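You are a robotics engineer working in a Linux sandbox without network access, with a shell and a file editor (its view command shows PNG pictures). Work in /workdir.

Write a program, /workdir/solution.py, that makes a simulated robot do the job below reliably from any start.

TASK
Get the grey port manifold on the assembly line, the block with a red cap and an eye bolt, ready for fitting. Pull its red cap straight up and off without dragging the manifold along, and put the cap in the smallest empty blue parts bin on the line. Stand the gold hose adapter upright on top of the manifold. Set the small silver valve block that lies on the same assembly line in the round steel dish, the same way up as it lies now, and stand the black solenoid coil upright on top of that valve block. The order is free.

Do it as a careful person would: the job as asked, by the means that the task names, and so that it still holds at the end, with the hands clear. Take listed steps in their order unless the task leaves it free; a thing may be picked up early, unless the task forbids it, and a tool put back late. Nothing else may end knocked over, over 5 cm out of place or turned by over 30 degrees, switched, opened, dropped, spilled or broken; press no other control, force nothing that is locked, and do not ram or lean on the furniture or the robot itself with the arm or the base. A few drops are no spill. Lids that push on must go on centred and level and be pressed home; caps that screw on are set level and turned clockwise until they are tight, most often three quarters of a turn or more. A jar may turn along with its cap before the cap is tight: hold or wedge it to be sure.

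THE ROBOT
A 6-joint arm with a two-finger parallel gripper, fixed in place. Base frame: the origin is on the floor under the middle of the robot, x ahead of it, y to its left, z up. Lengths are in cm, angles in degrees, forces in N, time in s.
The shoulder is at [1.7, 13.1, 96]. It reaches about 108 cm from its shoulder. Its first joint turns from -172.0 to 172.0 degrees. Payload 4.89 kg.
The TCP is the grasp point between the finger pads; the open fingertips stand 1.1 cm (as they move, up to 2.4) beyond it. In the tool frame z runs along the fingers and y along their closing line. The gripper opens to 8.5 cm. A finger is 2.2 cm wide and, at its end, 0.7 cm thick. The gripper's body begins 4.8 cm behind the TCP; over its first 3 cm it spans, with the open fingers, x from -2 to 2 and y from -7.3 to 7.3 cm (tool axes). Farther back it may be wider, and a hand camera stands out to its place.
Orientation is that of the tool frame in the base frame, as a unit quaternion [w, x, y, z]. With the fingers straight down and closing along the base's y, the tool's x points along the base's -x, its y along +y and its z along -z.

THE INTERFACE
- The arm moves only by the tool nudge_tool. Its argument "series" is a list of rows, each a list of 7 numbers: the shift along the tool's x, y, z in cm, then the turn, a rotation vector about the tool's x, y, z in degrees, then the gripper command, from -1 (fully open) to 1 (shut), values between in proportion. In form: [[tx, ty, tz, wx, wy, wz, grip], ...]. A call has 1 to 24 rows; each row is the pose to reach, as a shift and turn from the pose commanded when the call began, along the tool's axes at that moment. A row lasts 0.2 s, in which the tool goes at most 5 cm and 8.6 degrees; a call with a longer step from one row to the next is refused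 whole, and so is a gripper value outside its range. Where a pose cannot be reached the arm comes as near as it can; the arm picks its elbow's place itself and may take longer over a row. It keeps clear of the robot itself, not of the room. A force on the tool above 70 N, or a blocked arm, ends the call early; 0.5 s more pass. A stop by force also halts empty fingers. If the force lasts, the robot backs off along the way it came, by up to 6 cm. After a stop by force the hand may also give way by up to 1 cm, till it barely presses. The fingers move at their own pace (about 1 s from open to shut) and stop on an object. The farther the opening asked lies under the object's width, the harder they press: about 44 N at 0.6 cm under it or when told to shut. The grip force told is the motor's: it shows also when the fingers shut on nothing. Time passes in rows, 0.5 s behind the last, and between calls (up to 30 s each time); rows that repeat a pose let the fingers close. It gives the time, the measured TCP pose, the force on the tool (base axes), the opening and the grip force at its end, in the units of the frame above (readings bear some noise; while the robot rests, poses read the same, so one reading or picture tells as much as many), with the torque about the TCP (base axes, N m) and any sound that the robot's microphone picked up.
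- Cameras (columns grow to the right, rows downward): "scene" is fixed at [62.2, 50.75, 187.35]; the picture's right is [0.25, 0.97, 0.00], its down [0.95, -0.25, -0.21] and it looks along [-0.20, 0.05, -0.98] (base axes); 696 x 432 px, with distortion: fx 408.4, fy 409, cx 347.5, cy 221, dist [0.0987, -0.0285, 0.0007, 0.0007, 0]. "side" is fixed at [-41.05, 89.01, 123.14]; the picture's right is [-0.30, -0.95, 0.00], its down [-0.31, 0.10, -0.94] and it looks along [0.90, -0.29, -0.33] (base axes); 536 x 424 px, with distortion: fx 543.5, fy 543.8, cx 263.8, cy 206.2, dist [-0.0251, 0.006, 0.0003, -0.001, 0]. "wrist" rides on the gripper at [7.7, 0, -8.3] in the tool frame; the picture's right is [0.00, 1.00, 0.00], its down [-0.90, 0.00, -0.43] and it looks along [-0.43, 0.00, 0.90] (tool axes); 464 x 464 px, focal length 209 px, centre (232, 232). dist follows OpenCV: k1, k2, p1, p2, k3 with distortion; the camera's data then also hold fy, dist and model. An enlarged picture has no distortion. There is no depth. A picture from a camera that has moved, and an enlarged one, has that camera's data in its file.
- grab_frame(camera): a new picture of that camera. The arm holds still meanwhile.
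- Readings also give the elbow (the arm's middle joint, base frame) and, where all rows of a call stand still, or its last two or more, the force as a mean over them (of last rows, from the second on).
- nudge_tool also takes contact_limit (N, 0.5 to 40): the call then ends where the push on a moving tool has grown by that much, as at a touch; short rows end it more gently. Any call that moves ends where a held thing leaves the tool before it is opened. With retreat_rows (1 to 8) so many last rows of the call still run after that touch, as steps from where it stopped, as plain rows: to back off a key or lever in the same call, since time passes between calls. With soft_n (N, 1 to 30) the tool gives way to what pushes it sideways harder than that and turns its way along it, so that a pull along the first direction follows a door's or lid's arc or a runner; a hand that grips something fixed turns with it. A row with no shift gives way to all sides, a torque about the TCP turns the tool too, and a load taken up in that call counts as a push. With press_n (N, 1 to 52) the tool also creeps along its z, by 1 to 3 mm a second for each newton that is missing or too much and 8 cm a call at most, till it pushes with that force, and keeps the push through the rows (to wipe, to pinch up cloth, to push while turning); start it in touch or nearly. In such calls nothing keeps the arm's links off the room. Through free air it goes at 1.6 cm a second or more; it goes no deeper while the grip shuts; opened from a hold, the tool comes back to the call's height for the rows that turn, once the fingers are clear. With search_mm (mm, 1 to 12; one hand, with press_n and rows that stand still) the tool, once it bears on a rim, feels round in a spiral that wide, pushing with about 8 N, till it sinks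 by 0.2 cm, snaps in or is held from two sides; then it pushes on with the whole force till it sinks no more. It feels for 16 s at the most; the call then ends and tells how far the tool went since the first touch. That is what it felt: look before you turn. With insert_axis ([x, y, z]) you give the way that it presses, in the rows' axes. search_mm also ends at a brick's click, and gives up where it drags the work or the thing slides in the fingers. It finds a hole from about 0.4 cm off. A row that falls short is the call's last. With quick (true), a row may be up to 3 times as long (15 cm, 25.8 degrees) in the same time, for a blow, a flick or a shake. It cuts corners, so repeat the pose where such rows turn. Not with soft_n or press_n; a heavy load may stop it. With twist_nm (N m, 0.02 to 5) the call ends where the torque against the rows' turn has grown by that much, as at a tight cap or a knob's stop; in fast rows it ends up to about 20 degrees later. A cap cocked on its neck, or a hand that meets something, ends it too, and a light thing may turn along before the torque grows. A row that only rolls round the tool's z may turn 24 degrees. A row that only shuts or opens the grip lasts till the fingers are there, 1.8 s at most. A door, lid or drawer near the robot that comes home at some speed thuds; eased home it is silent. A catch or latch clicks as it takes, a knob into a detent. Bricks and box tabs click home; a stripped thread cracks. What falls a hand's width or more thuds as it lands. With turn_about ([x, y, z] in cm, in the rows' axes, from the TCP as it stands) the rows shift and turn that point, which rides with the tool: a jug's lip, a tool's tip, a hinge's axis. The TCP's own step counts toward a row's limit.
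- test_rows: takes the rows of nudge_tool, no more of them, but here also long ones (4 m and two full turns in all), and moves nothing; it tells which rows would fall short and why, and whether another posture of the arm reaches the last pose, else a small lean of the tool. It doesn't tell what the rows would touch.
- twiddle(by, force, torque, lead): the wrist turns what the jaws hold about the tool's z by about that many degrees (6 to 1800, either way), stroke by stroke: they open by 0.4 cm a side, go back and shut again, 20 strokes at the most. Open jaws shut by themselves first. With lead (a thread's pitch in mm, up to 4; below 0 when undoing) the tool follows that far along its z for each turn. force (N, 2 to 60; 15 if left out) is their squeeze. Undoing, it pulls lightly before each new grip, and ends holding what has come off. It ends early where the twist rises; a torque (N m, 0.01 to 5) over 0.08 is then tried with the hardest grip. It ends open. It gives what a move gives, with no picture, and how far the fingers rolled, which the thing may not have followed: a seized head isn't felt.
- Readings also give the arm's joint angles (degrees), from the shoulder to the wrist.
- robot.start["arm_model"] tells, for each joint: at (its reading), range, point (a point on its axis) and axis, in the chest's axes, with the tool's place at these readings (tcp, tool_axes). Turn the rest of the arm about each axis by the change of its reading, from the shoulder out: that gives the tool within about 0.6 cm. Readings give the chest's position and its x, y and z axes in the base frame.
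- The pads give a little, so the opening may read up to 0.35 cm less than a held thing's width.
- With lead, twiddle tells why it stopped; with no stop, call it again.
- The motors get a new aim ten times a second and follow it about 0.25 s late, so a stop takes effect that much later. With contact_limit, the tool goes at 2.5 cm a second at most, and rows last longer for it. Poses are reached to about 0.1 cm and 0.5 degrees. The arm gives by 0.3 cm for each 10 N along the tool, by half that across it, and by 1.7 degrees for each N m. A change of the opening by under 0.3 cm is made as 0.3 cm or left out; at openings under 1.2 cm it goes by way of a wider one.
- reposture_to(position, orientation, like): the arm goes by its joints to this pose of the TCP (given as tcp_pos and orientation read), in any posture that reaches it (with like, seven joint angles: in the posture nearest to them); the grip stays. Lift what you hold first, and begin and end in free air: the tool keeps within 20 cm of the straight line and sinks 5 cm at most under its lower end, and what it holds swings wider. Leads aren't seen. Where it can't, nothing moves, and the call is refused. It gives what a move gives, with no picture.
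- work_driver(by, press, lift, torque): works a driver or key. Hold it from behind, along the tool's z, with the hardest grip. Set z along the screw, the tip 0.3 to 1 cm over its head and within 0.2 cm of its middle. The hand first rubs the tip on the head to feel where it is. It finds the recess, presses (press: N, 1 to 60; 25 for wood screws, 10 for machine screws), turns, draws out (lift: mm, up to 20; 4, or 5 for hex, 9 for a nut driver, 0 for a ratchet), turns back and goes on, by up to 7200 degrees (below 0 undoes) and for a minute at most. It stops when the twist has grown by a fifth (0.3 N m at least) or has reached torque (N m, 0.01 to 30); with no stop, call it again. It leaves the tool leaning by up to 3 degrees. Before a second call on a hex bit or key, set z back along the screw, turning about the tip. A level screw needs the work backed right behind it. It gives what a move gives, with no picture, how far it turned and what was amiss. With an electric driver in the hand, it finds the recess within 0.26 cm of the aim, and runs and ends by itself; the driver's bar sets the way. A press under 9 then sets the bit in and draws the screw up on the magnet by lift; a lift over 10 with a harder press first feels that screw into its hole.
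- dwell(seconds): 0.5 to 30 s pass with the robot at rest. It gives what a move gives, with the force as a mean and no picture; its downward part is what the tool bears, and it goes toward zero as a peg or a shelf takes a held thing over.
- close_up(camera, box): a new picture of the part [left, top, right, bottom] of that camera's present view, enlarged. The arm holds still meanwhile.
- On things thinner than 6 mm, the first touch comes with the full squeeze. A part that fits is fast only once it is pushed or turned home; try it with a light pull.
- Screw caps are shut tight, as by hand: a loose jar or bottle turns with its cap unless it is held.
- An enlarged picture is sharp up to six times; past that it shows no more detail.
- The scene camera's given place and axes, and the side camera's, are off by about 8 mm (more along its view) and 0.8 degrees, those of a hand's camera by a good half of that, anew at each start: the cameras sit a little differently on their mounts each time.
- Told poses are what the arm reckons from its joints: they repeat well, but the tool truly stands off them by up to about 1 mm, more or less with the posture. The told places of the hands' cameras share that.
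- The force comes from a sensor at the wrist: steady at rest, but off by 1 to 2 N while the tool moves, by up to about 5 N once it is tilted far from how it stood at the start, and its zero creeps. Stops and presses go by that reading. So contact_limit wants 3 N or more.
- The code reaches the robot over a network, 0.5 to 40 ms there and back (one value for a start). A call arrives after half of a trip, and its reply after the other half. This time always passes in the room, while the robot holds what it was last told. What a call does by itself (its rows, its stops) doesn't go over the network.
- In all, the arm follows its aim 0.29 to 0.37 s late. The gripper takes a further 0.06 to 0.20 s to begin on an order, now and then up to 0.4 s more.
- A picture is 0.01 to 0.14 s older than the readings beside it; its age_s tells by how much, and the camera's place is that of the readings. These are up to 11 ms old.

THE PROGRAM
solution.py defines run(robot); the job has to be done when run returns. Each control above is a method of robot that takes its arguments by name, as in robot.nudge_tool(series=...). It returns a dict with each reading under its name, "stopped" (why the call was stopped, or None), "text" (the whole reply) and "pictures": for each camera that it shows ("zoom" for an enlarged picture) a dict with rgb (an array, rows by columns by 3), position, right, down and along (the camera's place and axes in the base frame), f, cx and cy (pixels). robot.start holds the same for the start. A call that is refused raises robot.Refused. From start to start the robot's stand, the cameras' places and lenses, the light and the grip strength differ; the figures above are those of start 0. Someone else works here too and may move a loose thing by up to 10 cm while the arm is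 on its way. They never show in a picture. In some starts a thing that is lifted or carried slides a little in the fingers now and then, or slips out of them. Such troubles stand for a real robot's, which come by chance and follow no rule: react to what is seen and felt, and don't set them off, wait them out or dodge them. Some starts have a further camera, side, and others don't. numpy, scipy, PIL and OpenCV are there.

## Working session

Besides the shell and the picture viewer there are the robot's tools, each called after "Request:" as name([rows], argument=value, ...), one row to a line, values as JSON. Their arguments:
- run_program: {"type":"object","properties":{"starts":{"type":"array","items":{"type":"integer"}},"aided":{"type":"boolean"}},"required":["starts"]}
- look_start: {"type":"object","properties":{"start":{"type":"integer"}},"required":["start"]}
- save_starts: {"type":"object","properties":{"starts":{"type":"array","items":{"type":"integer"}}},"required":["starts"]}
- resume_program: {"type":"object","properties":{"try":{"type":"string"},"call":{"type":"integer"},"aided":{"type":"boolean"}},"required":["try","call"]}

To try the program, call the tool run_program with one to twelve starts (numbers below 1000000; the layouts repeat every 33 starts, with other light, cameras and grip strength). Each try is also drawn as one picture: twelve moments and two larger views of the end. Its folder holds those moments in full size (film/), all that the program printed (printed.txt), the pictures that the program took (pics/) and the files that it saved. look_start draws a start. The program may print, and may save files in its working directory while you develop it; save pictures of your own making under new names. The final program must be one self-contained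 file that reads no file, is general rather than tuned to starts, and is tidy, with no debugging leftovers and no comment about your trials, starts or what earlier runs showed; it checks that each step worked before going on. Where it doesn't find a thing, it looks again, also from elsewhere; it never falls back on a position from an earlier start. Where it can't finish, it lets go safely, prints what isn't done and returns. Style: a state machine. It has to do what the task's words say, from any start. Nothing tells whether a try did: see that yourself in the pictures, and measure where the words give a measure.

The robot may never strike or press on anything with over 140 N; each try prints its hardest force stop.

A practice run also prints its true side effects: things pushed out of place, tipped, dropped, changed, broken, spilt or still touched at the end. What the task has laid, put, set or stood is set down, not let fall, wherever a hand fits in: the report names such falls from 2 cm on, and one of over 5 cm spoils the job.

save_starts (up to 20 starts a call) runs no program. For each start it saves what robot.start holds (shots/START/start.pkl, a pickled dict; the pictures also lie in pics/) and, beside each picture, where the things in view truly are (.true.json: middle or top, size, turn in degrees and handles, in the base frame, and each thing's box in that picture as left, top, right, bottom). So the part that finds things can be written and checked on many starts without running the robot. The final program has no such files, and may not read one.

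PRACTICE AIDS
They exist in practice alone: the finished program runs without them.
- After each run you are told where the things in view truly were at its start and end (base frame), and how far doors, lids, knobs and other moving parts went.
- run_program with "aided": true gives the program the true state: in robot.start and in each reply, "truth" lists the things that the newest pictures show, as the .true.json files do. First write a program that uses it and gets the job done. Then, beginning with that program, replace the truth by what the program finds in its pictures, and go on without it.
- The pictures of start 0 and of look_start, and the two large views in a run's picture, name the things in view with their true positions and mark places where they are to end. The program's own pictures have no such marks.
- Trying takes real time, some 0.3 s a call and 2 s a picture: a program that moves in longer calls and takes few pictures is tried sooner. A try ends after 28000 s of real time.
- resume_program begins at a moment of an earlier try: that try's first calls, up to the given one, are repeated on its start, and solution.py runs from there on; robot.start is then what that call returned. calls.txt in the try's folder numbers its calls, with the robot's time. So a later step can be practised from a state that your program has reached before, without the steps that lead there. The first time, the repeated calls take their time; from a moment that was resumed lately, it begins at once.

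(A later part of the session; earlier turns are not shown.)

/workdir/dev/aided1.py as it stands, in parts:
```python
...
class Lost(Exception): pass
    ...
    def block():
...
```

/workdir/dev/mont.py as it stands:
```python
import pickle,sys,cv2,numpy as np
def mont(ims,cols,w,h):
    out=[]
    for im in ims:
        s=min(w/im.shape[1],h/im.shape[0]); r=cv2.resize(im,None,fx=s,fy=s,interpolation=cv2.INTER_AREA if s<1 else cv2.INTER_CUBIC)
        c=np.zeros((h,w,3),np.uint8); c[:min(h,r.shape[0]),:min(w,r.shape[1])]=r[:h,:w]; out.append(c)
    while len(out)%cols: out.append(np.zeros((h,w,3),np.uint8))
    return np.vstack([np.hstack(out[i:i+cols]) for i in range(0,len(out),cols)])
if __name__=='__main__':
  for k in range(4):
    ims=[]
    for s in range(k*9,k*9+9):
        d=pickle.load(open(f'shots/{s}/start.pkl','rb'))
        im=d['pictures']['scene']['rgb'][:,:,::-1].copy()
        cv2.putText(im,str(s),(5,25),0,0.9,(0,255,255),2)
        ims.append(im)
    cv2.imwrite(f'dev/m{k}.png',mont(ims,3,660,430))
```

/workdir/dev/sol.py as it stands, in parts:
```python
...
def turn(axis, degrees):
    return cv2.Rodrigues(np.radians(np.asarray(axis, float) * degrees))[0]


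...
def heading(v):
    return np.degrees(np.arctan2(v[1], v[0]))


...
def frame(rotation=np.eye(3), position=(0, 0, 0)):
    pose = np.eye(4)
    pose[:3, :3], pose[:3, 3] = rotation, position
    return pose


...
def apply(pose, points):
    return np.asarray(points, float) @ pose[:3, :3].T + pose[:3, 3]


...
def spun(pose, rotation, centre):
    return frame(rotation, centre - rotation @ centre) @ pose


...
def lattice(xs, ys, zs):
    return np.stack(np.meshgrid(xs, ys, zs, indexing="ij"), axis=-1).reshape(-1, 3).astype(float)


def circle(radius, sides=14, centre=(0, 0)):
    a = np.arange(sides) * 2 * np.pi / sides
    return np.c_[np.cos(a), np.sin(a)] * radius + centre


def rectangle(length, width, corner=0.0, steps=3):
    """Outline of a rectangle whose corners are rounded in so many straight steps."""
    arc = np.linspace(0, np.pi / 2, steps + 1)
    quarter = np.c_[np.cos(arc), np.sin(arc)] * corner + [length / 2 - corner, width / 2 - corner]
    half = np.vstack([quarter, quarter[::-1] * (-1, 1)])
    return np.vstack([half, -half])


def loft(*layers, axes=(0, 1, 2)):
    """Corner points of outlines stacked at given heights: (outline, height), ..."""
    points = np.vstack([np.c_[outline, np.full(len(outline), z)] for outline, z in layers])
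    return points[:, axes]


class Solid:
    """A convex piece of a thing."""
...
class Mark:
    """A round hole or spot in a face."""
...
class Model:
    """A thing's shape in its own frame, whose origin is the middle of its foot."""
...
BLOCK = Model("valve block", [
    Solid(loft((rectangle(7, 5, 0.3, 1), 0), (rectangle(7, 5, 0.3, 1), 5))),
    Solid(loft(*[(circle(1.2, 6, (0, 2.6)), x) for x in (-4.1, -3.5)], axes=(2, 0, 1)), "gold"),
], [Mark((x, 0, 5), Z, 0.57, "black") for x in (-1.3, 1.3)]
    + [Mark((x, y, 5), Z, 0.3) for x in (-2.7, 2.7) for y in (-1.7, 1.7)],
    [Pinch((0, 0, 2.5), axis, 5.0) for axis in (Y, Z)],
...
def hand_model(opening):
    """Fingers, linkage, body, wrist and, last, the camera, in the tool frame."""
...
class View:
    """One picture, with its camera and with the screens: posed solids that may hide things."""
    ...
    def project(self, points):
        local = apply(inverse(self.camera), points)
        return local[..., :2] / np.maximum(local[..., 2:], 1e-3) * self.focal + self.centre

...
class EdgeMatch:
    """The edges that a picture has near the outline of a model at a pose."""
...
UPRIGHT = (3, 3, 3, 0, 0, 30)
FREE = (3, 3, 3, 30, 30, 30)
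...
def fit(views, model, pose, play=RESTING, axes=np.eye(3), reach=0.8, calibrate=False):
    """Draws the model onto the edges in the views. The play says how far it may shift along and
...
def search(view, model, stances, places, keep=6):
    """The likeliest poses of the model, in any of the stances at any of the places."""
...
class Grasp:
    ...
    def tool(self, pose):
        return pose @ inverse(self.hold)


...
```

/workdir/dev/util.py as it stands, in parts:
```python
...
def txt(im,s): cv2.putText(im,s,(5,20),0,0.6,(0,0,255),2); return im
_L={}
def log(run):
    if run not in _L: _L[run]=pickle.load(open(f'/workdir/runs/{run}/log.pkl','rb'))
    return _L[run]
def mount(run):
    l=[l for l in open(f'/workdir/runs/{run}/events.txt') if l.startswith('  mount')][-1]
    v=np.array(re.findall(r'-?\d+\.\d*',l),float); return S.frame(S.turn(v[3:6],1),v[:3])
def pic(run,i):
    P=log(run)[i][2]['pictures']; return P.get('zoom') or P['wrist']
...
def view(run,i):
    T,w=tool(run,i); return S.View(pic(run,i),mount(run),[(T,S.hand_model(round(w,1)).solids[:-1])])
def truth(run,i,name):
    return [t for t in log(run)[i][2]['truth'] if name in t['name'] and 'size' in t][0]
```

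Request:
run_program(starts=[0,1,2,3], aided=true)

```text
start 0: the program ran to its end; ended at 448 s after 441 calls; force stops 0; side effects: none; picture: runs/022_start0/film.png
truly, at the start (base frame, cm): port manifold middle [33.2, 61.5, 80.8], turned 45.0 degrees; port cap middle [35.4, 63.6, 84.7], turned 45.0 degrees; parts bin middle [29.0, 86.2, 81.0], turned 45.0 degrees; hose adapter middle [39.6, 46.7, 79.9], turned 45.0 degrees; valve block middle [74.8, 44.5, 80.5], turned 65.0 degrees; steel parts dish middle [59.4, 26.9, 80.1], turned 45.0 degrees; new solenoid coil middle [49.2, 39.9, 80.6], turned 45.0 degrees; assembly line stop button middle [25.1, 33.6, 76.5], slid to 0.0 (shut 0.0, open 1.0); ring spanner middle [66.7, 41.9, 78.5], turned 115.0 degrees; lifting eye bolt middle [30.9, 59.2, 85.6], turned 45.0 degrees
truly, at the end (base frame, cm): port manifold middle [33.2, 61.5, 80.8], turned 45.0 degrees; port cap middle [28.9, 86.1, 79.4], turned 19.0 degrees; parts bin middle [29.0, 86.2, 81.0], turned 45.0 degrees; hose adapter middle [34.9, 63.2, 85.5], turned 44.0 degrees; valve block middle [59.1, 26.8, 81.9], turned 15.0 degrees; steel parts dish middle [59.4, 26.9, 80.1], turned 45.0 degrees; new solenoid coil middle [58.8, 27.5, 87.0], turned -166.0 degrees; ring spanner middle [66.7, 41.9, 78.5], turned 115.0 degrees; ball bearing middle [60.6, 55.8, 78.9], turned 45.0 degrees
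truly, parts that move: assembly line stop button slides from 0 (shut) to 10 (open) mm: 0 at the start, 0 to 0 on the way, 0 at the end
Setback in CARRY: dropped on purpose.
Setback in CARRY: dropped on purpose.
All done.

start 1: the program ran to its end; ended at 543 s after 460 calls; force stops 0; side effects: block tipped; picture: runs/022_start1/film.png
truly, at the start (base frame, cm): port manifold middle [62.0, 10.0, 80.8], turned 0.0 degrees; port cap middle [65.0, 10.0, 84.7], turned 0.0 degrees; parts bin middle [76.5, 30.5, 81.0], turned 0.0 degrees; hose adapter middle [56.0, -5.0, 79.9], turned 0.0 degrees; valve block middle [79.3, -31.4, 80.5], turned 20.0 degrees; steel parts dish middle [56.0, -33.0, 80.1], turned 0.0 degrees; new solenoid coil middle [58.0, -16.6, 80.6], turned 0.0 degrees; assembly line stop button middle [36.5, -4.0, 76.5], slid to 0.0 (shut 0.0, open 1.0)
truly, at the end (base frame, cm): port manifold middle [62.0, 10.0, 80.8], turned 0.0 degrees; port cap middle [75.2, 30.4, 79.4], turned -30.0 degrees; parts bin middle [76.5, 30.5, 81.0], turned 0.0 degrees; hose adapter middle [64.4, 10.0, 85.5], turned 0.0 degrees; valve block middle [55.8, -33.0, 81.9], turned 150.0 degrees; steel parts dish middle [56.0, -33.0, 80.1], turned 0.0 degrees; new solenoid coil middle [56.3, -33.4, 87.0], turned 60.0 degrees; ring spanner middle [71.8, -27.5, 78.5], turned 70.0 degrees
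truly, parts that move: assembly line stop button slides from 0 (shut) to 10 (open) mm: 0 at the start, 0 to 0 on the way, 0 at the end
Setback in CARRY: dropped on purpose.
Setback in CARRY: there is no way to set the valve block down.
Setback in CARRY: dropped on purpose.
All done.

start 2: the program ran to its end; ended at 467 s after 395 calls; force stops 0; side effects: block tipped; picture: runs/022_start2/film.png
truly, at the start (base frame, cm): port manifold middle [62.0, 20.0, 80.8], turned 0.0 degrees; port cap middle [65.0, 20.0, 84.7], turned 0.0 degrees; parts bin middle [76.5, 40.5, 81.0], turned 0.0 degrees; hose adapter middle [56.0, 5.0, 79.9], turned 0.0 degrees; valve block middle [79.3, -21.4, 80.5], turned 20.0 degrees; steel parts dish middle [56.0, -23.0, 80.1], turned 0.0 degrees; new solenoid coil middle [58.0, -6.6, 80.6], turned 0.0 degrees; lifting eye bolt middle [58.7, 20.0, 85.6], turned 0.0 degrees; assembly line stop button middle [36.5, 6.0, 76.5], slid to 0.0 (shut 0.0, open 1.0); ball bearing middle [77.3, -3.4, 78.9], turned 0.0 degrees; ring spanner middle [71.8, -17.5, 78.5], turned 70.0 degrees
truly, at the end (base frame, cm): port manifold middle [62.0, 20.0, 80.8], turned 0.0 degrees; port cap middle [76.5, 40.6, 79.4], turned 15.0 degrees; parts bin middle [76.5, 40.5, 81.0], turned 0.0 degrees; hose adapter middle [64.3, 20.0, 85.5], turned 0.0 degrees; valve block middle [55.8, -22.9, 81.9], turned -90.0 degrees; steel parts dish middle [56.0, -23.0, 80.1], turned 0.0 degrees; new solenoid coil middle [55.8, -23.4, 87.0], turned 1.0 degrees; ring spanner middle [71.8, -17.5, 78.5], turned 70.0 degrees
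truly, parts that move: assembly line stop button slides from 0 (shut) to 10 (open) mm: 0 at the start, 0 to 0 on the way, 0 at the end
Setback in CARRY: dropped on purpose.
Setback in CARRY: dropped on purpose.
All done.

start 3: the program ran to its end; ended at 448 s after 450 calls; force stops 0; side effects: none; picture: runs/022_start3/film.png
truly, at the start (base frame, cm): port manifold middle [33.2, 61.5, 80.8], turned 45.0 degrees; port cap middle [35.4, 63.6, 84.7], turned 45.0 degrees; parts bin middle [29.0, 86.2, 81.0], turned 45.0 degrees; hose adapter middle [39.6, 46.7, 79.9], turned 45.0 degrees; valve block middle [74.8, 44.5, 80.5], turned 65.0 degrees; steel parts dish middle [59.4, 26.9, 80.1], turned 45.0 degrees; new solenoid coil middle [49.2, 39.9, 80.6], turned 45.0 degrees
truly, at the end (base frame, cm): port manifold middle [33.2, 61.5, 80.8], turned 45.0 degrees; port cap middle [29.0, 86.2, 79.4], turned 15.0 degrees; parts bin middle [29.0, 86.2, 81.0], turned 45.0 degrees; hose adapter middle [35.0, 63.3, 85.5], turned 44.0 degrees; valve block middle [59.3, 26.7, 81.9], turned 0.0 degrees; steel parts dish middle [59.4, 26.9, 80.1], turned 45.0 degrees; new solenoid coil middle [59.3, 26.1, 87.0], turned 0.0 degrees; ring spanner middle [66.7, 41.9, 78.5], turned 115.0 degrees
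truly, parts that move: assembly line stop button slides from 0 (shut) to 10 (open) mm: 0 at the start, 0 to 0 on the way, 0 at the end
Setback in CARRY: dropped on purpose.
Setback in APPROACH: there is no clear way for the hand.
Setback in CARRY: it slipped out of the fingers.
Setback in CARRY: it slipped out of the fingers.
All done.
```

```bash
cd /workdir; export PYTHONPATH=/workdir/dev:$PYTHONPATH; for s in 1 2; do awk '/dropped valve/{p=1} p{print} /locate solenoid/{if(p)exit}' runs/022_start$s/events.txt | grep -v "next_job\| stop: \|rate\[" | awk '!/fit\[/ || ($6+0>0.7 && /valve block v2/) || (/valve block v1/ && $6+0>0.6)' | cut -c1-150 | awk '!s[$1 $6 $10]++' | head -50; echo; done
```

```text
  dropped valve block at [57.08 51.33 77.91] yaw 22 dt -59
  !! Trouble('dropped on purpose')
[248] t=222.7 cpu=29 recover valve block tcp [57.06 51.33 92.4 ] ang [22. 45.  0.] w 0.0 F [ 1.  -1.7  2.5]
[251] t=229.9 cpu=29 locate valve block tcp [50.54 48.66 99.45] ang [22. 45.  0.] w 0.0 F [ 0.5 -1.5  2. ]
    fit[267] valve block v2 s 0.91 sh 1.00 ev 196 at [54.63 50.9  81.36] yaw -115 tilt 90 err [-0.03 -0.03 -0.15] dyaw 2 ttilt 90
    fit[267] valve block v2 s 0.92 sh 1.00 ev 199 at [54.62 50.9  81.41] yaw -93 tilt 90 err [-0.04 -0.03 -0.09] dyaw 24 ttilt 90
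    fit[267] valve block v2 s 0.78 sh 1.00 ev 152 at [56.13 54.13 81.28] yaw -160 tilt 90 err [ 0.01 -0.01 -0.22] dyaw -43 ttilt 90
    fit[267] valve block v2 s 0.74 sh 1.00 ev 128 at [56.12 54.13 81.41] yaw -138 tilt 90 err [ 0.01 -0.01 -0.09] dyaw -21 ttilt 90
    fit[267] valve block v2 s 0.81 sh 1.00 ev 167 at [57.89 49.44 81.27] yaw -164 tilt 90 err [ 0.01 -0.02 -0.22] dyaw -47 ttilt 90
    fit[267] valve block v2 s 0.75 sh 1.00 ev 136 at [57.9  49.44 81.41] yaw 177 tilt 90 err [ 0.01 -0.02 -0.09] dyaw -66 ttilt 90
    fit[267] valve block v2 s 0.91 sh 1.00 ev 150 at [54.63 50.9  81.35] yaw 86 tilt 90 err [-0.03 -0.03 -0.16] dyaw -157 ttilt 90
    fit[267] valve block v2 s 0.83 sh 1.00 ev 140 at [56.14 54.13 81.28] yaw 17 tilt 90 err [ 0.02 -0.01 -0.22] dyaw 134 ttilt 90
    fit[267] valve block v2 s 0.84 sh 1.00 ev 147 at [57.9  49.44 81.28] yaw 18 tilt 90 err [ 0.02 -0.02 -0.22] dyaw 135 ttilt 90
    fit[268] valve block v2 s 0.72 sh 1.00 ev 130 at [59.3  52.63 81.41] yaw -88 tilt 90 err [-0.05 -0.04 -0.09] dyaw 29 ttilt 90
    fit[268] valve block v2 s 0.94 sh 1.00 ev 216 at [59.31 52.64 81.33] yaw 127 tilt 90 err [-0.04 -0.03 -0.17] dyaw -116 ttilt 90
    fit[268] valve block v2 s 0.94 sh 1.00 ev 163 at [54.63 50.9  81.32] yaw 147 tilt 90 err [-0.03 -0.03 -0.18] dyaw -96 ttilt 90
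    fit[268] valve block v2 s 0.91 sh 1.00 ev 196 at [54.63 50.9  81.34] yaw -60 tilt 90 err [-0.03 -0.03 -0.16] dyaw 57 ttilt 90
    fit[268] valve block v2 s 0.95 sh 1.00 ev 213 at [54.61 50.89 81.41] yaw -16 tilt 90 err [-0.05 -0.04 -0.09] dyaw 101 ttilt 90
    fit[268] valve block v2 s 0.81 sh 1.00 ev 168 at [56.14 54.12 81.25] yaw -156 tilt 90 err [ 0.01 -0.02 -0.25] dyaw -39 ttilt 90
    fit[268] valve block v2 s 0.78 sh 1.00 ev 149 at [56.12 54.12 81.41] yaw -128 tilt 90 err [ 0.   -0.02 -0.09] dyaw -11 ttilt 90
    fit[268] valve block v2 s 0.85 sh 1.00 ev 185 at [57.89 49.44 81.25] yaw -164 tilt 90 err [ 0.02 -0.02 -0.25] dyaw -47 ttilt 90
    fit[268] valve block v2 s 0.75 sh 1.00 ev 135 at [57.88 49.43 81.41] yaw 180 tilt 90 err [-0.   -0.03 -0.09] dyaw -63 ttilt 90
    fit[268] valve block v2 s 0.88 sh 1.00 ev 163 at [57.89 49.44 81.25] yaw 18 tilt 90 err [ 0.02 -0.02 -0.25] dyaw 135 ttilt 90
    fit[268] valve block v2 s 0.85 sh 1.00 ev 151 at [56.14 54.12 81.24] yaw 20 tilt 90 err [ 0.02 -0.02 -0.26] dyaw 137 ttilt 90
[274] t=252.0 cpu=37 approach valve block tcp [ 55.34  48.65 102.61] ang [55.  5.  0.] w 8.53 F [-0.2 -0.7  0.6]
    fit[278] valve block v1 s 0.97 sh 1.00 ev 102 at [59.42 52.83 81.33] yaw 128 tilt 90 err [ 0.1   0.12 -0.17] dyaw -115 ttilt 90
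    fit[280] valve block v1 s 0.95 sh 1.00 ev 96 at [59.49 52.59 81.33] yaw 125 tilt 90 err [ 0.11 -0.   -0.17] dyaw -118 ttilt 90
    fit[282] valve block v1 s 1.00 sh 1.00 ev 78 at [59.34 52.68 81.48] yaw 127 tilt 90 err [-0.01  0.03 -0.03] dyaw -116 ttilt 90
[282] t=269.4 cpu=38 grip valve block tcp [56.74 51.71 83.26] ang [18. 50. -0.] w 7.83 F [ 1.2 -1.   3.3]
[283] t=271.6 cpu=38 lift valve block tcp [56.72 51.72 83.28] ang [19. 50. -0.] w 5.0 F [0.3 1.1 2.8]
    fit[285] valve block v1 s 0.99 sh 0.99 ev 76 at [59.36 52.58 83.13] yaw 132 tilt 90 err [-0.02 -0.01 -0.07] dyaw -164 ttilt 90
[285] t=273.6 cpu=38 carry valve block tcp [56.73 51.73 84.92] ang [19. 50. -0.] w 5.0 F [ 1.7 -2.1 -8. ]
  !! Trouble('there is no way to set the valve block down')
[286] t=276.4 cpu=38 carry valve block tcp [56.73 51.73 84.91] ang [19. 50. -0.] w 5.0 F [ 1.6 -2.1 -8.1]
    fit[299] valve block v1 s 1.00 sh 0.99 ev 77 at [59.33 52.52 84.65] yaw 165 tilt 90 err [-0.04  0.02 -0.06] dyaw -151 ttilt 90
[301] t=283.6 cpu=39 set_down valve block tcp [58.01 49.82 86.49] ang [-60. -40.   0.] w 5.0 F [-0.3  0.3 -9.4]
    fit[302] valve block v1 s 1.00 sh 0.99 ev 77 at [57.13 51.33 83.65] yaw -60 tilt 0 err [ 0.02 -0.07 -0.05] dyaw -179 ttilt 179
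[305] t=288.8 cpu=39 release valve block tcp [58.08 49.75 80.77] ang [-60. -41.   0.] w 5.0 F [-0.1 -0.6 -8.1]
[307] t=292.7 cpu=39 locate valve block tcp [61.19 44.19 88.42] ang [-60. -40.   0.] w 6.89 F [-0.4 -0.1  1.1]
    fit[318] valve block v1 s 0.97 sh 1.00 ev 117 at [57.11 51.32 77.91] yaw 119 tilt 0 err [-0.09 -0.08 -0.09] dyaw -1 ttilt 180
[320] t=308.6 cpu=39 approach valve block tcp [53.99 51.44 97.73] ang [-1. 10.  0.] w 8.53 F [ 0.2 -1.   0.7]
    fit[324] valve block v1 s 0.99 sh 1.00 ev 106 at [57.13 51.32 77.91] yaw 119 tilt 0 err [-0.07 -0.08 -0.09] dyaw -1 ttilt 180
    fit[326] valve block v1 s 0.99 sh 1.00 ev 107 at [57.17 51.29 77.91] yaw 119 tilt 0 err [-0.03 -0.11 -0.09] dyaw -1 ttilt 180
    fit[328] valve block v1 s 0.96 sh 1.00 ev 101 at [57.21 51.32 77.96] yaw 119 tilt 0 err [ 0.01 -0.08 -0.04] dyaw -1 ttilt 180
[328] t=319.1 cpu=40 grip valve block tcp [57.06 51.46 81.64] ang [-61.  25.   0.] w 7.83 F [ 1.  -0.8  0.4]
[329] t=321.2 cpu=40 lift valve block tcp [57.01 51.43 81.66] ang [-61.  25.   0.] w 5.0 F [-1.3 -1.8  5.4]
    fit[332] valve block v1 s 0.97 sh 0.94 ev 97 at [57.05 51.24 79.65] yaw 119 tilt 0 err [-0.04 -0.08 -0.05] dyaw 0 ttilt 180
    fit[332] valve block v1 s 0.97 sh 0.94 ev 96 at [57.05 51.24 79.65] yaw 119 tilt 0 err [-0.04 -0.07 -0.05] dyaw 0 ttilt 180
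    fit[332] valve block v1 s 0.61 sh 0.91 ev 22 at [57.32 50.77 79.23] yaw 119 tilt 9 err [ 0.02 -0.19 -0.5 ] dyaw 0 ttilt 180
[332] t=324.0 cpu=40 carry valve block tcp [57.   51.38 83.35] ang [-61.  25.   0.] w 5.0 F [  1.2  -1.  -10.6]

  dropped valve block at [58.28 36.7  77.95] yaw 42 dt -62
  !! Trouble('dropped on purpose')
[222] t=215.0 cpu=31 recover valve block tcp [58.3  36.68 92.48] ang [42. 44.  0.] w 0.0 F [ 1.9 -0.7 -1.5]
[225] t=222.2 cpu=31 locate valve block tcp [53.1  32.01 99.55] ang [42. 44.  0.] w 0.0 F [ 1.5  0.3 -0.8]
    fit[240] valve block v2 s 0.85 sh 1.00 ev 148 at [57.31 39.46 81.25] yaw -122 tilt 89 err [-0.01  0.01 -0.22] dyaw 15 ttilt 90
    fit[240] valve block v2 s 0.73 sh 1.00 ev 99 at [57.28 39.46 81.45] yaw -67 tilt 90 err [-0.03  0.01 -0.05] dyaw 70 ttilt 90
    fit[240] valve block v2 s 0.95 sh 1.00 ev 200 at [57.1  35.9  81.36] yaw -132 tilt 90 err [-0.05 -0.01 -0.15] dyaw 5 ttilt 90
    fit[240] valve block v2 s 0.95 sh 1.00 ev 202 at [57.08 35.89 81.45] yaw 28 tilt 90 err [-0.08 -0.02 -0.05] dyaw 165 ttilt 90
    fit[240] valve block v2 s 0.71 sh 1.00 ev 120 at [60.76 39.26 81.45] yaw 161 tilt 90 err [-0.08 -0.03 -0.05] dyaw -62 ttilt 90
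    fit[240] valve block v2 s 0.95 sh 1.00 ev 155 at [57.1  35.9  81.36] yaw 22 tilt 90 err [-0.05 -0.01 -0.15] dyaw 159 ttilt 90
    fit[240] valve block v2 s 0.92 sh 1.00 ev 135 at [57.31 39.46 81.27] yaw 55 tilt 90 err [-0.01  0.01 -0.21] dyaw -168 ttilt 90
    fit[240] valve block v2 s 0.83 sh 1.00 ev 127 at [60.67 35.77 81.3 ] yaw 51 tilt 90 err [-0.02  0.02 -0.21] dyaw -172 ttilt 90
    fit[240] valve block v2 s 0.78 sh 1.00 ev 134 at [60.66 35.76 81.29] yaw -134 tilt 90 err [-0.02  0.01 -0.21] dyaw 3 ttilt 90
    fit[241] valve block v2 s 0.71 sh 1.00 ev 118 at [60.75 39.26 81.45] yaw 162 tilt 90 err [-0.09 -0.03 -0.05] dyaw -61 ttilt 90
    fit[241] valve block v2 s 0.96 sh 1.00 ev 211 at [60.77 39.26 81.37] yaw -139 tilt 90 err [-0.08 -0.02 -0.13] dyaw -2 ttilt 90
    fit[241] valve block v2 s 0.94 sh 1.00 ev 151 at [57.09 35.9  81.35] yaw -155 tilt 90 err [-0.06 -0.02 -0.14] dyaw -18 ttilt 90
    fit[241] valve block v2 s 0.91 sh 1.00 ev 183 at [57.09 35.9  81.36] yaw 9 tilt 90 err [-0.06 -0.01 -0.13] dyaw 146 ttilt 90
    fit[241] valve block v2 s 0.94 sh 1.00 ev 199 at [57.06 35.89 81.45] yaw 54 tilt 90 err [-0.09 -0.03 -0.05] dyaw -169 ttilt 90
    fit[241] valve block v2 s 0.86 sh 1.00 ev 154 at [57.3  39.46 81.26] yaw -121 tilt 89 err [-0.02  0.01 -0.21] dyaw 16 ttilt 90
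    fit[241] valve block v2 s 0.79 sh 1.00 ev 125 at [57.27 39.45 81.45] yaw -78 tilt 90 err [-0.05  0.01 -0.05] dyaw 59 ttilt 90
    fit[241] valve block v2 s 0.80 sh 1.00 ev 143 at [60.65 35.76 81.32] yaw -129 tilt 90 err [-0.03  0.01 -0.19] dyaw 8 ttilt 90
    fit[241] valve block v2 s 0.71 sh 1.00 ev 104 at [60.64 35.75 81.45] yaw -94 tilt 90 err [-0.04  0.   -0.05] dyaw 43 ttilt 90
    fit[241] valve block v2 s 0.84 sh 1.00 ev 128 at [60.66 35.76 81.31] yaw 55 tilt 90 err [-0.03  0.01 -0.2 ] dyaw -168 ttilt 90
    fit[241] valve block v2 s 0.93 sh 1.00 ev 136 at [57.3  39.46 81.28] yaw 60 tilt 89 err [-0.02  0.01 -0.2 ] dyaw -163 ttilt 90
[252] t=241.2 cpu=41 approach valve block tcp [ 56.6   34.1  102.58] ang [55.  5. -0.] w 8.48 F [-0.2  0.6 -0.2]
    fit[256] valve block v1 s 0.99 sh 1.00 ev 106 at [60.87 39.35 81.37] yaw -139 tilt 90 err [ 0.04  0.04 -0.13] dyaw -2 ttilt 90
    fit[258] valve block v1 s 1.00 sh 1.00 ev 106 at [60.81 39.41 81.37] yaw -137 tilt 90 err [ 0.02  0.07 -0.13] dyaw -0 ttilt 90
    fit[260] valve block v1 s 1.00 sh 1.00 ev 78 at [60.83 39.19 81.46] yaw -140 tilt 90 err [-0.02 -0.09 -0.04] dyaw -3 ttilt 90
[260] t=259.2 cpu=41 grip valve block tcp [58.78 37.37 83.36] ang [44. 50.  0.] w 7.81 F [ 2.4 -0.9 -1. ]
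[261] t=261.4 cpu=41 lift valve block tcp [58.79 37.38 83.37] ang [44. 50.  0.] w 5.01 F [ 2.3 -0.8 -1.1]
    fit[263] valve block v1 s 1.00 sh 0.99 ev 77 at [60.67 39.35 83.19] yaw -127 tilt 91 err [-0.03 -0.08 -0.04] dyaw -63 ttilt 90
[263] t=263.4 cpu=42 carry valve block tcp [58.72 37.38 85.03] ang [44. 50.  0.] w 5.01 F [  2.2  -0.7 -12.8]
    fit[271] valve block v1 s 1.00 sh 0.99 ev 77 at [60.63 39.39 98.13] yaw -129 tilt 91 err [-0.07 -0.04  0.  ] dyaw -127 ttilt 90
[276] t=296.8 cpu=42 set_down valve block tcp [ 55.81 -21.01 100.03] ang [ 90. -40.  -0.] w 5.01 F [-2.8 -3.6 -7.5]
    fit[277] valve block v1 s 1.00 sh 0.99 ev 77 at [ 55.78 -22.84  97.17] yaw 90 tilt 0 err [-0.02  0.04 -0.13] dyaw -180 ttilt 180
    fit[277] valve block v1 s 1.00 sh 1.00 ev 78 at [ 55.78 -22.85  97.16] yaw 90 tilt 0 err [-0.02  0.04 -0.14] dyaw -180 ttilt 180
[280] t=306.8 cpu=43 release valve block tcp [ 55.77 -21.    82.23] ang [ 90. -40.  -0.] w 5.01 F [-2.1 -3.3 -7.1]
[282] t=310.7 cpu=43 locate valve block tcp [ 55.84 -14.59  89.9 ] ang [ 90. -40.  -0.] w 6.89 F [-2.  -4.2  3.8]
    fit[288] valve block v1 s 0.94 sh 1.00 ev 104 at [ 55.61 -22.89  79.35] yaw 90 tilt 0 err [-0.19  0.01 -0.05] dyaw 180 ttilt 180
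    fit[288] valve block v1 s 0.99 sh 1.00 ev 116 at [ 55.61 -22.88  79.35] yaw -90 tilt 0 err [-0.19  0.02 -0.05] dyaw -0 ttilt 180
[288] t=316.9 cpu=43 locate solenoid coil tcp [ 52.76 -23.08  97.29] ang [-0. 10. -0.] w 8.51 F [-1.  -0.2  0.5]
```

```bash
cd /workdir; export PYTHONPATH=/workdir/dev:$PYTHONPATH; grep -n "valve block v1" runs/022_start1/events.txt | sed -n 1,3p | cut -c1-60; grep "^\[.*valve" runs/022_start1/events.txt | head -5 | cut -c1-70; python3 - <<'E'
from util import *
def g(run,i):
    L=log(run)
    while not L[i][2].get('pictures'): i-=1
    return txt(pic(run,i)['rgb'][:,:,::-1].copy(),f'{run} {i}')
r='022_start1'; q='022_start2'
ap=[i for i,l in enumerate(log(r)) if l[3] in('locate','approach') and l[0]=='close_up' and 215<i<240]
print(ap)
ims=[g(r,i) for i in ap[-4:]]+[g(r,i) for i in (268,278,282,318,324,326)]+[g(q,241),g(q,288)]
cv2.imwrite('dev/a.png',mont(ims,4,464,464))
E
```

```text
28:    fit[52] valve block v1 s 0.93 sh 1.00 ev 117 at [ 79.
29:    fit[52] valve block v1 s 0.93 sh 1.00 ev 94 at [ 79.3
30:    fit[52] valve block v1 s 0.52 sh 0.98 ev 7 at [ 78.43
[210] t=178.3 cpu=27 locate valve block tcp [ 58.78   9.96 100.89] ang
[222] t=186.4 cpu=27 approach valve block tcp [ 70.19 -31.52  97.79] a
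[231] t=196.9 cpu=28 grip valve block tcp [ 79.09 -31.51  82.37] ang [
[232] t=199.1 cpu=28 lift valve block tcp [ 79.09 -31.49  82.37] ang [
[234] t=201.1 cpu=28 carry valve block tcp [ 79.1  -31.48  83.99] ang 
[220, 227, 229, 231]
```

View /workdir/dev/a.png

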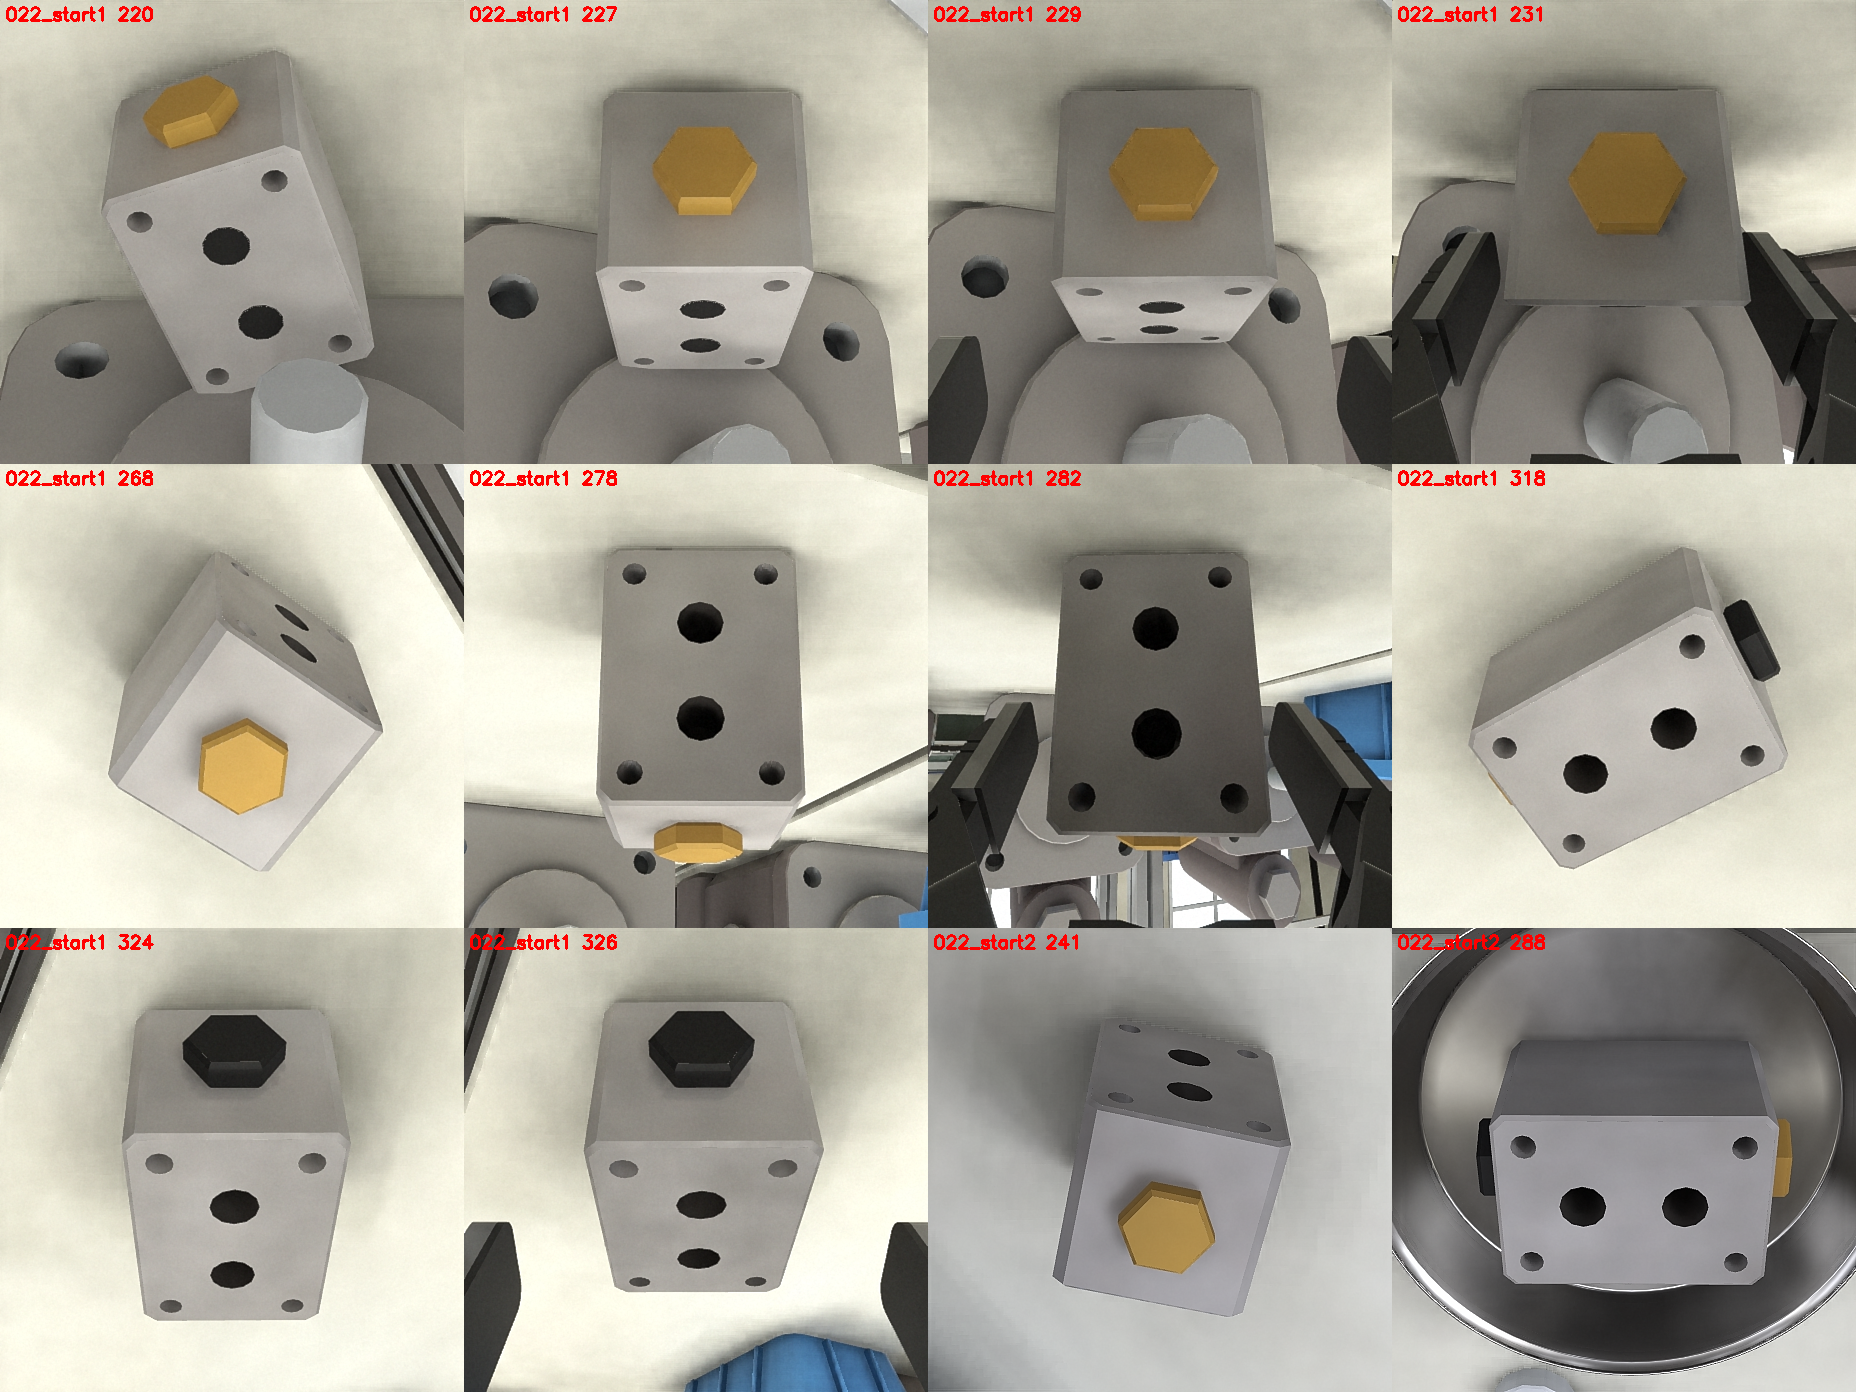

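```bash
cd /workdir; export PYTHONPATH=/workdir/dev:$PYTHONPATH; cat > dev/t26.py <<'E'
from util import *
from sol import *
body=Model('b',[BLOCK.solids[0]],[Mark((x, y, 5), Z, 0.3) for x in (-2.7, 2.7) for y in (-1.7, 1.7)]+[Mark((x, 0, 5), Z, 0.57, "black") for x in (-1.3, 1.3)])
def rect(v,P,o,u,w,size,px=60):
    g=lattice(np.arange(-size[1]/2,size[1]/2,1/px),np.arange(-size[0]/2,size[0]/2,1/px),[0])
    pts=np.array(o)+g[:,1:2]*u-g[:,0:1]*w
    n=len(np.arange(-size[1]/2,size[1]/2,1/px))
    return v.project(apply(P,pts)).reshape(n,-1,2).astype(np.float32)
def pose(run,i):
    l=[l for l in open(f'runs/{run}/events.txt') if l.startswith(f'    fit[{i}] valve')]; l=max(l,key=lambda l:float(re.search(r'ev (\S+)',l)[1]))
    p=np.array(re.search(r'at \[(.*?)\]',l)[1].split(),float); return frame(turn(Z,float(re.search(r' yaw (\S+)',l)[1])),p)
ims=[]
for run,i,x in [('022_start1',227,-4.1),('022_start1',229,-4.1),('022_start1',231,-4.1),('022_start1',324,4.1),('022_start1',326,4.1),('022_start1',328,4.1)]:
    v=view(run,i); P=fit([v],body,pose(run,i),UPRIGHT).pose
    im=cv2.remap(pic(run,i)['rgb'][:,:,::-1].copy(),rect(v,P,(x,0,2.5),Y,Z,(5,5),80),None,cv2.INTER_CUBIC)
    cv2.polylines(im,[((circle(1.2,6)+2.5)*80).astype(np.int32)],True,(0,255,0),1); ims.append(txt(im,str(i)))
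for run,i in [('022_start1',220),('022_start1',318),('022_start2',288),('022_start1',324),('022_start0',None),('022_start3',None)]:
    if i is None: i=[int(re.search(r'\[(\d+)',l)[1]) for l in open(f'runs/{run}/events.txt') if 'valve block v1' in l][-1]
    v=view(run,i); P=fit([v],body,pose(run,i),UPRIGHT).pose
    im=cv2.remap(pic(run,i)['rgb'][:,:,::-1].copy(),rect(v,P,(0,0,5),X,Y,(5,5),80),None,cv2.INTER_CUBIC)
    im=(255*(im/255.)**0.5).astype(np.uint8)
    ims.append(txt(im,str(i)))
cv2.imwrite('dev/a.png',mont(ims,4,400,400))
E
python3 dev/t26.py
```

```text
(no output)
```

View /workdir/dev/a.png

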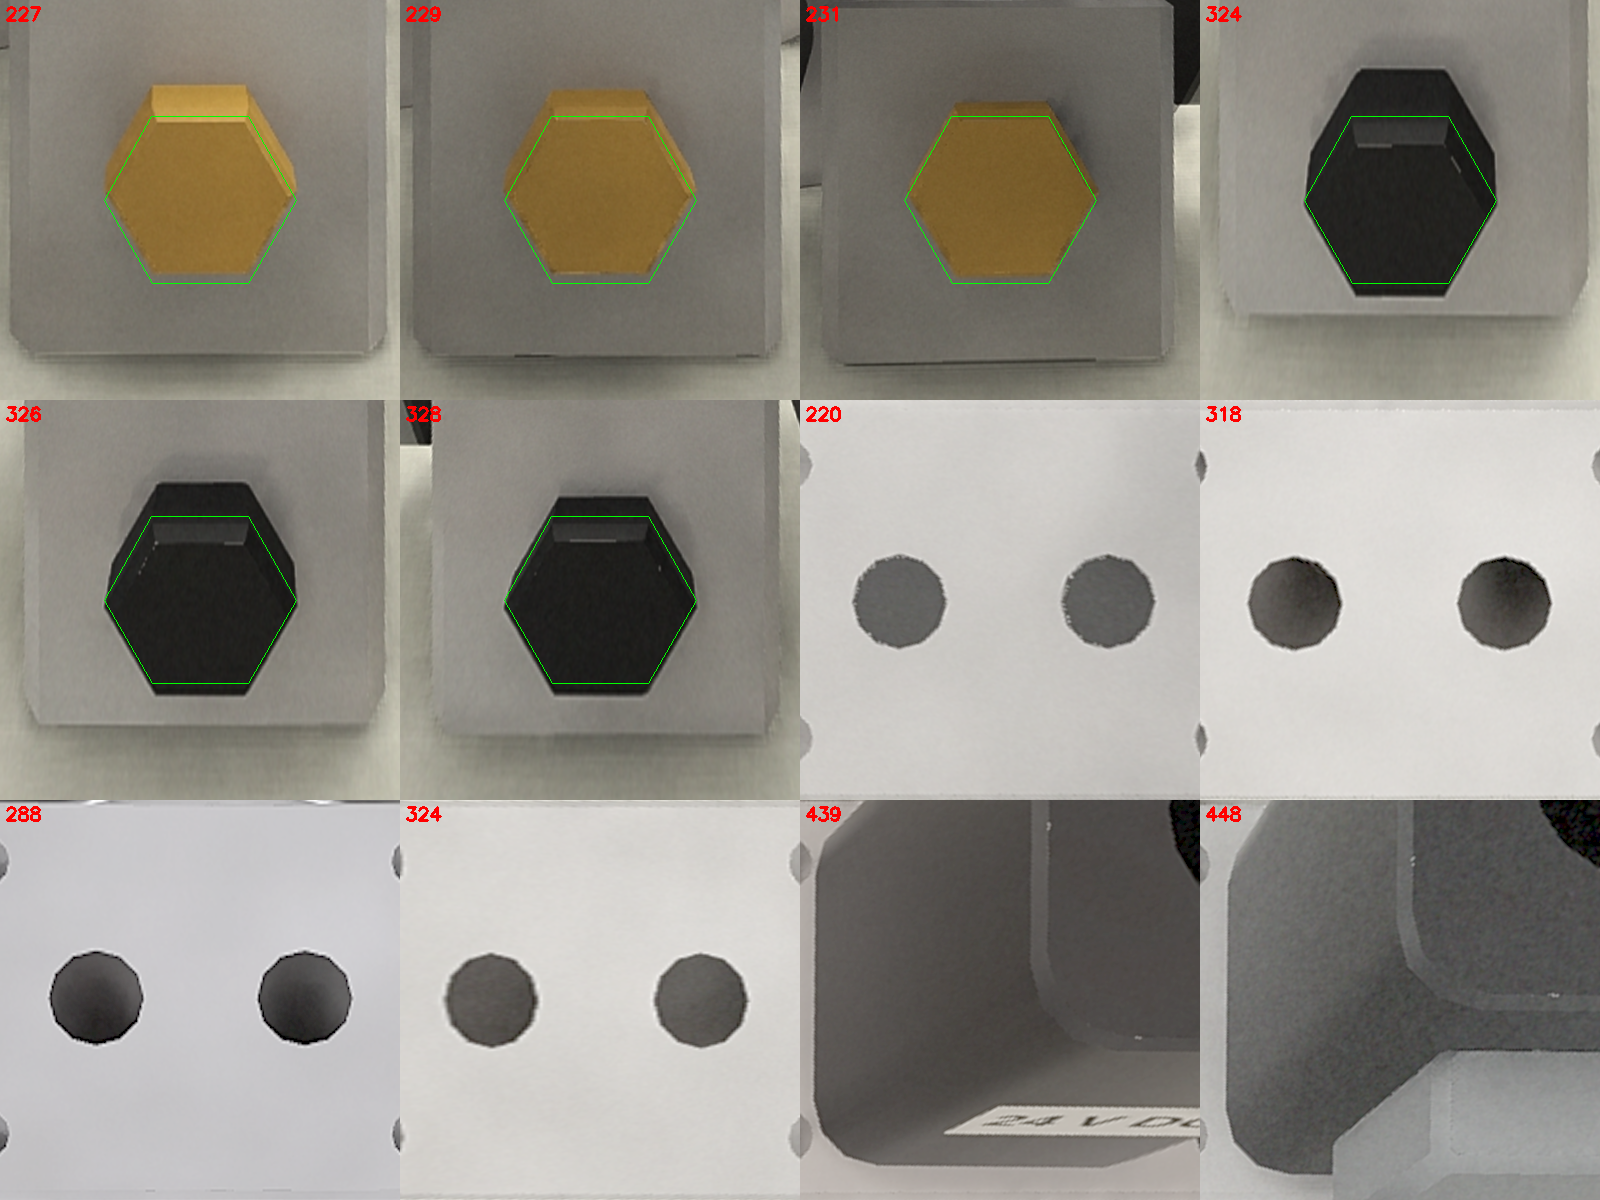

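```bash
cd /workdir; export PYTHONPATH=/workdir/dev:$PYTHONPATH; cat > dev/t27.py <<'E'
from util import *
from sol import *
import glob,util
D=[]
for f in sorted(glob.glob('runs/022_*/events.txt')+glob.glob('runs/020_start[123]/events.txt')+glob.glob('runs/021_start3[0-4]/events.txt')):
    run=f.split('/')[1]; st=None; best={}
    for l in open(f):
        if l.startswith('['): st=l.split()[3]
        m=re.match(r'\s+fit\[(\d+)\] valve block v\d s (\S+) sh (\S+) ev (\S+) .*ttilt (\d+)',l)
        if m and st in('locate','approach') and float(m[2])>0.85: best[int(m[1])]=(st,int(m[5]))
    for i,(st,tt) in best.items():
        t=truth(run,i,'valve block'); T,w=tool(run,i)
        if pic(run,i)['f']>500: D.append(dict(run=run,i=i,st=st,pic=pic(run,i),mount=mount(run),T=T,w=w,t=t))
    util._L.clear()
pickle.dump(D,open('dev/block.pkl','wb')); print(len(D)); print([d['t'] for d in D if d['t']['tilt']==90][0])
E
python3 dev/t27.py
```

```text
144
{'name': 'valve block', 'centre': [69.1, -43.7, 81.5], 'size': [7.0, 5.0, 5.0], 'yaw': 93.0, 'tilt': 90, 'foot_top_z': [78.0, 85.0]}
```

```bash
cd /workdir; export PYTHONPATH=/workdir/dev:$PYTHONPATH; cat > dev/t28.py <<'E'
from util import *
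from sol import *
import collections
D=pickle.load(open('dev/block.pkl','rb'))
def block(zc=2.6,L=4.1,r=1.2):
  return Model("valve block", [
    Solid(loft((rectangle(7, 5, 0.3, 1), 0), (rectangle(7, 5, 0.3, 1), 5))),
    *[Solid(loft(*[(circle(r, 6, (0, zc)), end*x) for x in (3.5,L)], axes=(2, 0, 1)), c) for end,c in((-1,'gold'),(1,'black'))],
], [Mark((x, 0, z), n, 0.57, "black") for x in (-1.3, 1.3) for z,n in((0,-Z),(5,Z))]
    + [Mark((x, y, z), n, 0.3) for x in (-2.7, 2.7) for y in (-1.7, 1.7) for z,n in((0,-Z),(5,Z))])
def snug(v,M,P,s):
    m=EdgeMatch(v,M,P,M.slack+0.1); return (m.strength*np.exp(-.5*(m.offsets/max(s,.7*m.pixel))**2)).max(axis=1).sum()
V=[]
for d in D:
    v=S.View(d['pic'],d['mount'],[(d['T'],S.hand_model(round(d['w'],1)).solids[:-1])]); t=d['t']; c=np.array(t['centre'])
    if t['tilt'] in(0,180,179,1): Rs=[turn(Z,t['yaw'])@turn(X,t['tilt'])]
    else: Rs=[turn(Z,y)@turn(Y,s) for y in range(0,180,20) for s in(90,-90)]
    M=block(); fs=[fit([v],M,frame(R,c-R@M.middle-[0,0,.1]),UPRIGHT) for R in Rs]; f=max(fs,key=lambda f:f.evidence)
    if f.score>0.8: V.append((d,v,f.pose))
pickle.dump([(d,P) for d,v,P in V],open('dev/block2.pkl','wb'))
for kw in ({},dict(L=4.0),dict(L=4.15),dict(r=1.17)):
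    M=block(**kw); R=collections.defaultdict(list)
    for d,v,P in V:
        a=fit([v],M,P,FREE); b=fit([v],M,spun(P,turn(P[:3,0],180),apply(P,M.middle)),FREE)
        R[(d['st'],d['t']['tilt']//10*10) if d['t']['tilt']//10*10 in(0,170,180) else (d['run'],round(heading(P[:3,2])/60))].append((a.score,a.evidence-b.evidence,snug(v,M,a.pose,.05)-snug(v,M,b.pose,.05),snug(v,M,a.pose,.08)-snug(v,M,b.pose,.08)))
    print(kw)
    for k,a in R.items():
        a=np.array(a)
        if kw and isinstance(k[0],str) and k[0][0]=='0': continue
        print('  ',k,len(a),'s %.2f'%a[:,0].mean(),' '.join('%.1f/%.1f/%.1f'%(a[:,j].min(),a[:,j].mean(),a[:,j].max()) for j in(1,2,3)))
E
python3 dev/t28.py
```

```text
{}
   ('locate', 0) 64 s 0.94 -9.4/-0.8/9.2 -10.7/1.5/12.1 -11.9/0.5/10.2
   ('approach', 0) 29 s 0.98 -0.7/7.4/16.5 -2.5/10.3/25.1 -1.5/9.1/19.6
   ('020_start1', 2) 9 s 0.99 -1.5/4.8/14.6 1.4/8.4/17.5 0.1/6.7/15.3
   ('020_start1', -1) 1 s 1.00 43.2/43.2/43.2 2.5/2.5/2.5 1.0/1.0/1.0
   ('020_start2', 2) 2 s 1.00 -0.8/-0.7/-0.6 -12.7/-7.5/-2.2 -7.1/-4.3/-1.4
   ('020_start3', 0) 2 s 0.99 17.1/17.1/17.1 22.1/22.8/23.6 18.9/19.2/19.4
   ('020_start3', 2) 2 s 0.99 -0.7/-0.4/-0.2 -4.9/-1.9/1.2 -2.8/-0.9/1.0
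   ('022_start0', 2) 2 s 0.99 -4.3/-2.3/-0.3 -9.2/-8.0/-6.8 -9.5/-6.5/-3.6
   ('022_start1', 0) 3 s 0.98 -1.5/4.4/13.8 2.2/9.5/18.8 1.6/7.2/16.3
   ('locate', 180) 9 s 0.96 -0.9/2.6/5.2 -3.0/5.3/12.7 -1.7/3.1/7.5
   ('approach', 180) 2 s 0.99 7.9/8.4/8.8 12.4/16.4/20.4 13.1/15.0/16.9
   ('022_start2', 1) 3 s 0.98 -0.8/4.7/13.8 0.8/14.0/33.0 -0.6/9.0/22.7
   ('022_start3', 2) 3 s 0.95 -5.6/0.1/3.5 -18.5/-6.4/2.1 -13.2/-4.0/0.7
{'L': 4.0}
   ('locate', 0) 64 s 0.92 -9.4/-0.7/9.2 -20.1/-2.8/7.8 -18.9/-1.0/15.3
   ('approach', 0) 29 s 0.98 -3.9/4.7/13.6 -7.4/10.9/22.3 -5.7/8.5/18.1
   ('locate', 180) 9 s 0.93 -0.8/4.3/8.6 -2.4/6.4/12.3 -1.6/5.5/12.0
   ('approach', 180) 2 s 0.99 18.3/21.3/24.2 24.1/24.4/24.7 21.9/22.2/22.5
{'L': 4.15}
   ('locate', 0) 64 s 0.95 -2.5/1.5/8.9 -5.3/1.7/11.5 -5.4/1.1/9.3
   ('approach', 0) 29 s 0.98 -0.2/9.9/18.7 -4.6/9.4/25.9 -2.3/9.8/20.5
   ('locate', 180) 9 s 0.96 -1.7/2.6/6.1 -2.4/4.4/11.2 -0.5/3.4/7.5
   ('approach', 180) 2 s 0.99 8.4/8.7/8.9 2.2/5.9/9.6 7.5/8.9/10.2
{'r': 1.17}
   ('locate', 0) 64 s 0.95 -4.6/1.3/9.3 -6.5/1.2/11.5 -8.0/0.4/8.9
   ('approach', 0) 29 s 0.98 -1.2/6.2/16.1 -2.7/9.1/22.3 -2.0/8.4/17.7
   ('locate', 180) 9 s 0.96 -2.4/-0.7/0.2 -3.5/4.5/11.7 -1.9/2.2/6.8
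   ('approach', 180) 2 s 0.99 4.7/5.0/5.2 13.3/16.0/18.7 12.1/13.4/14.8
```

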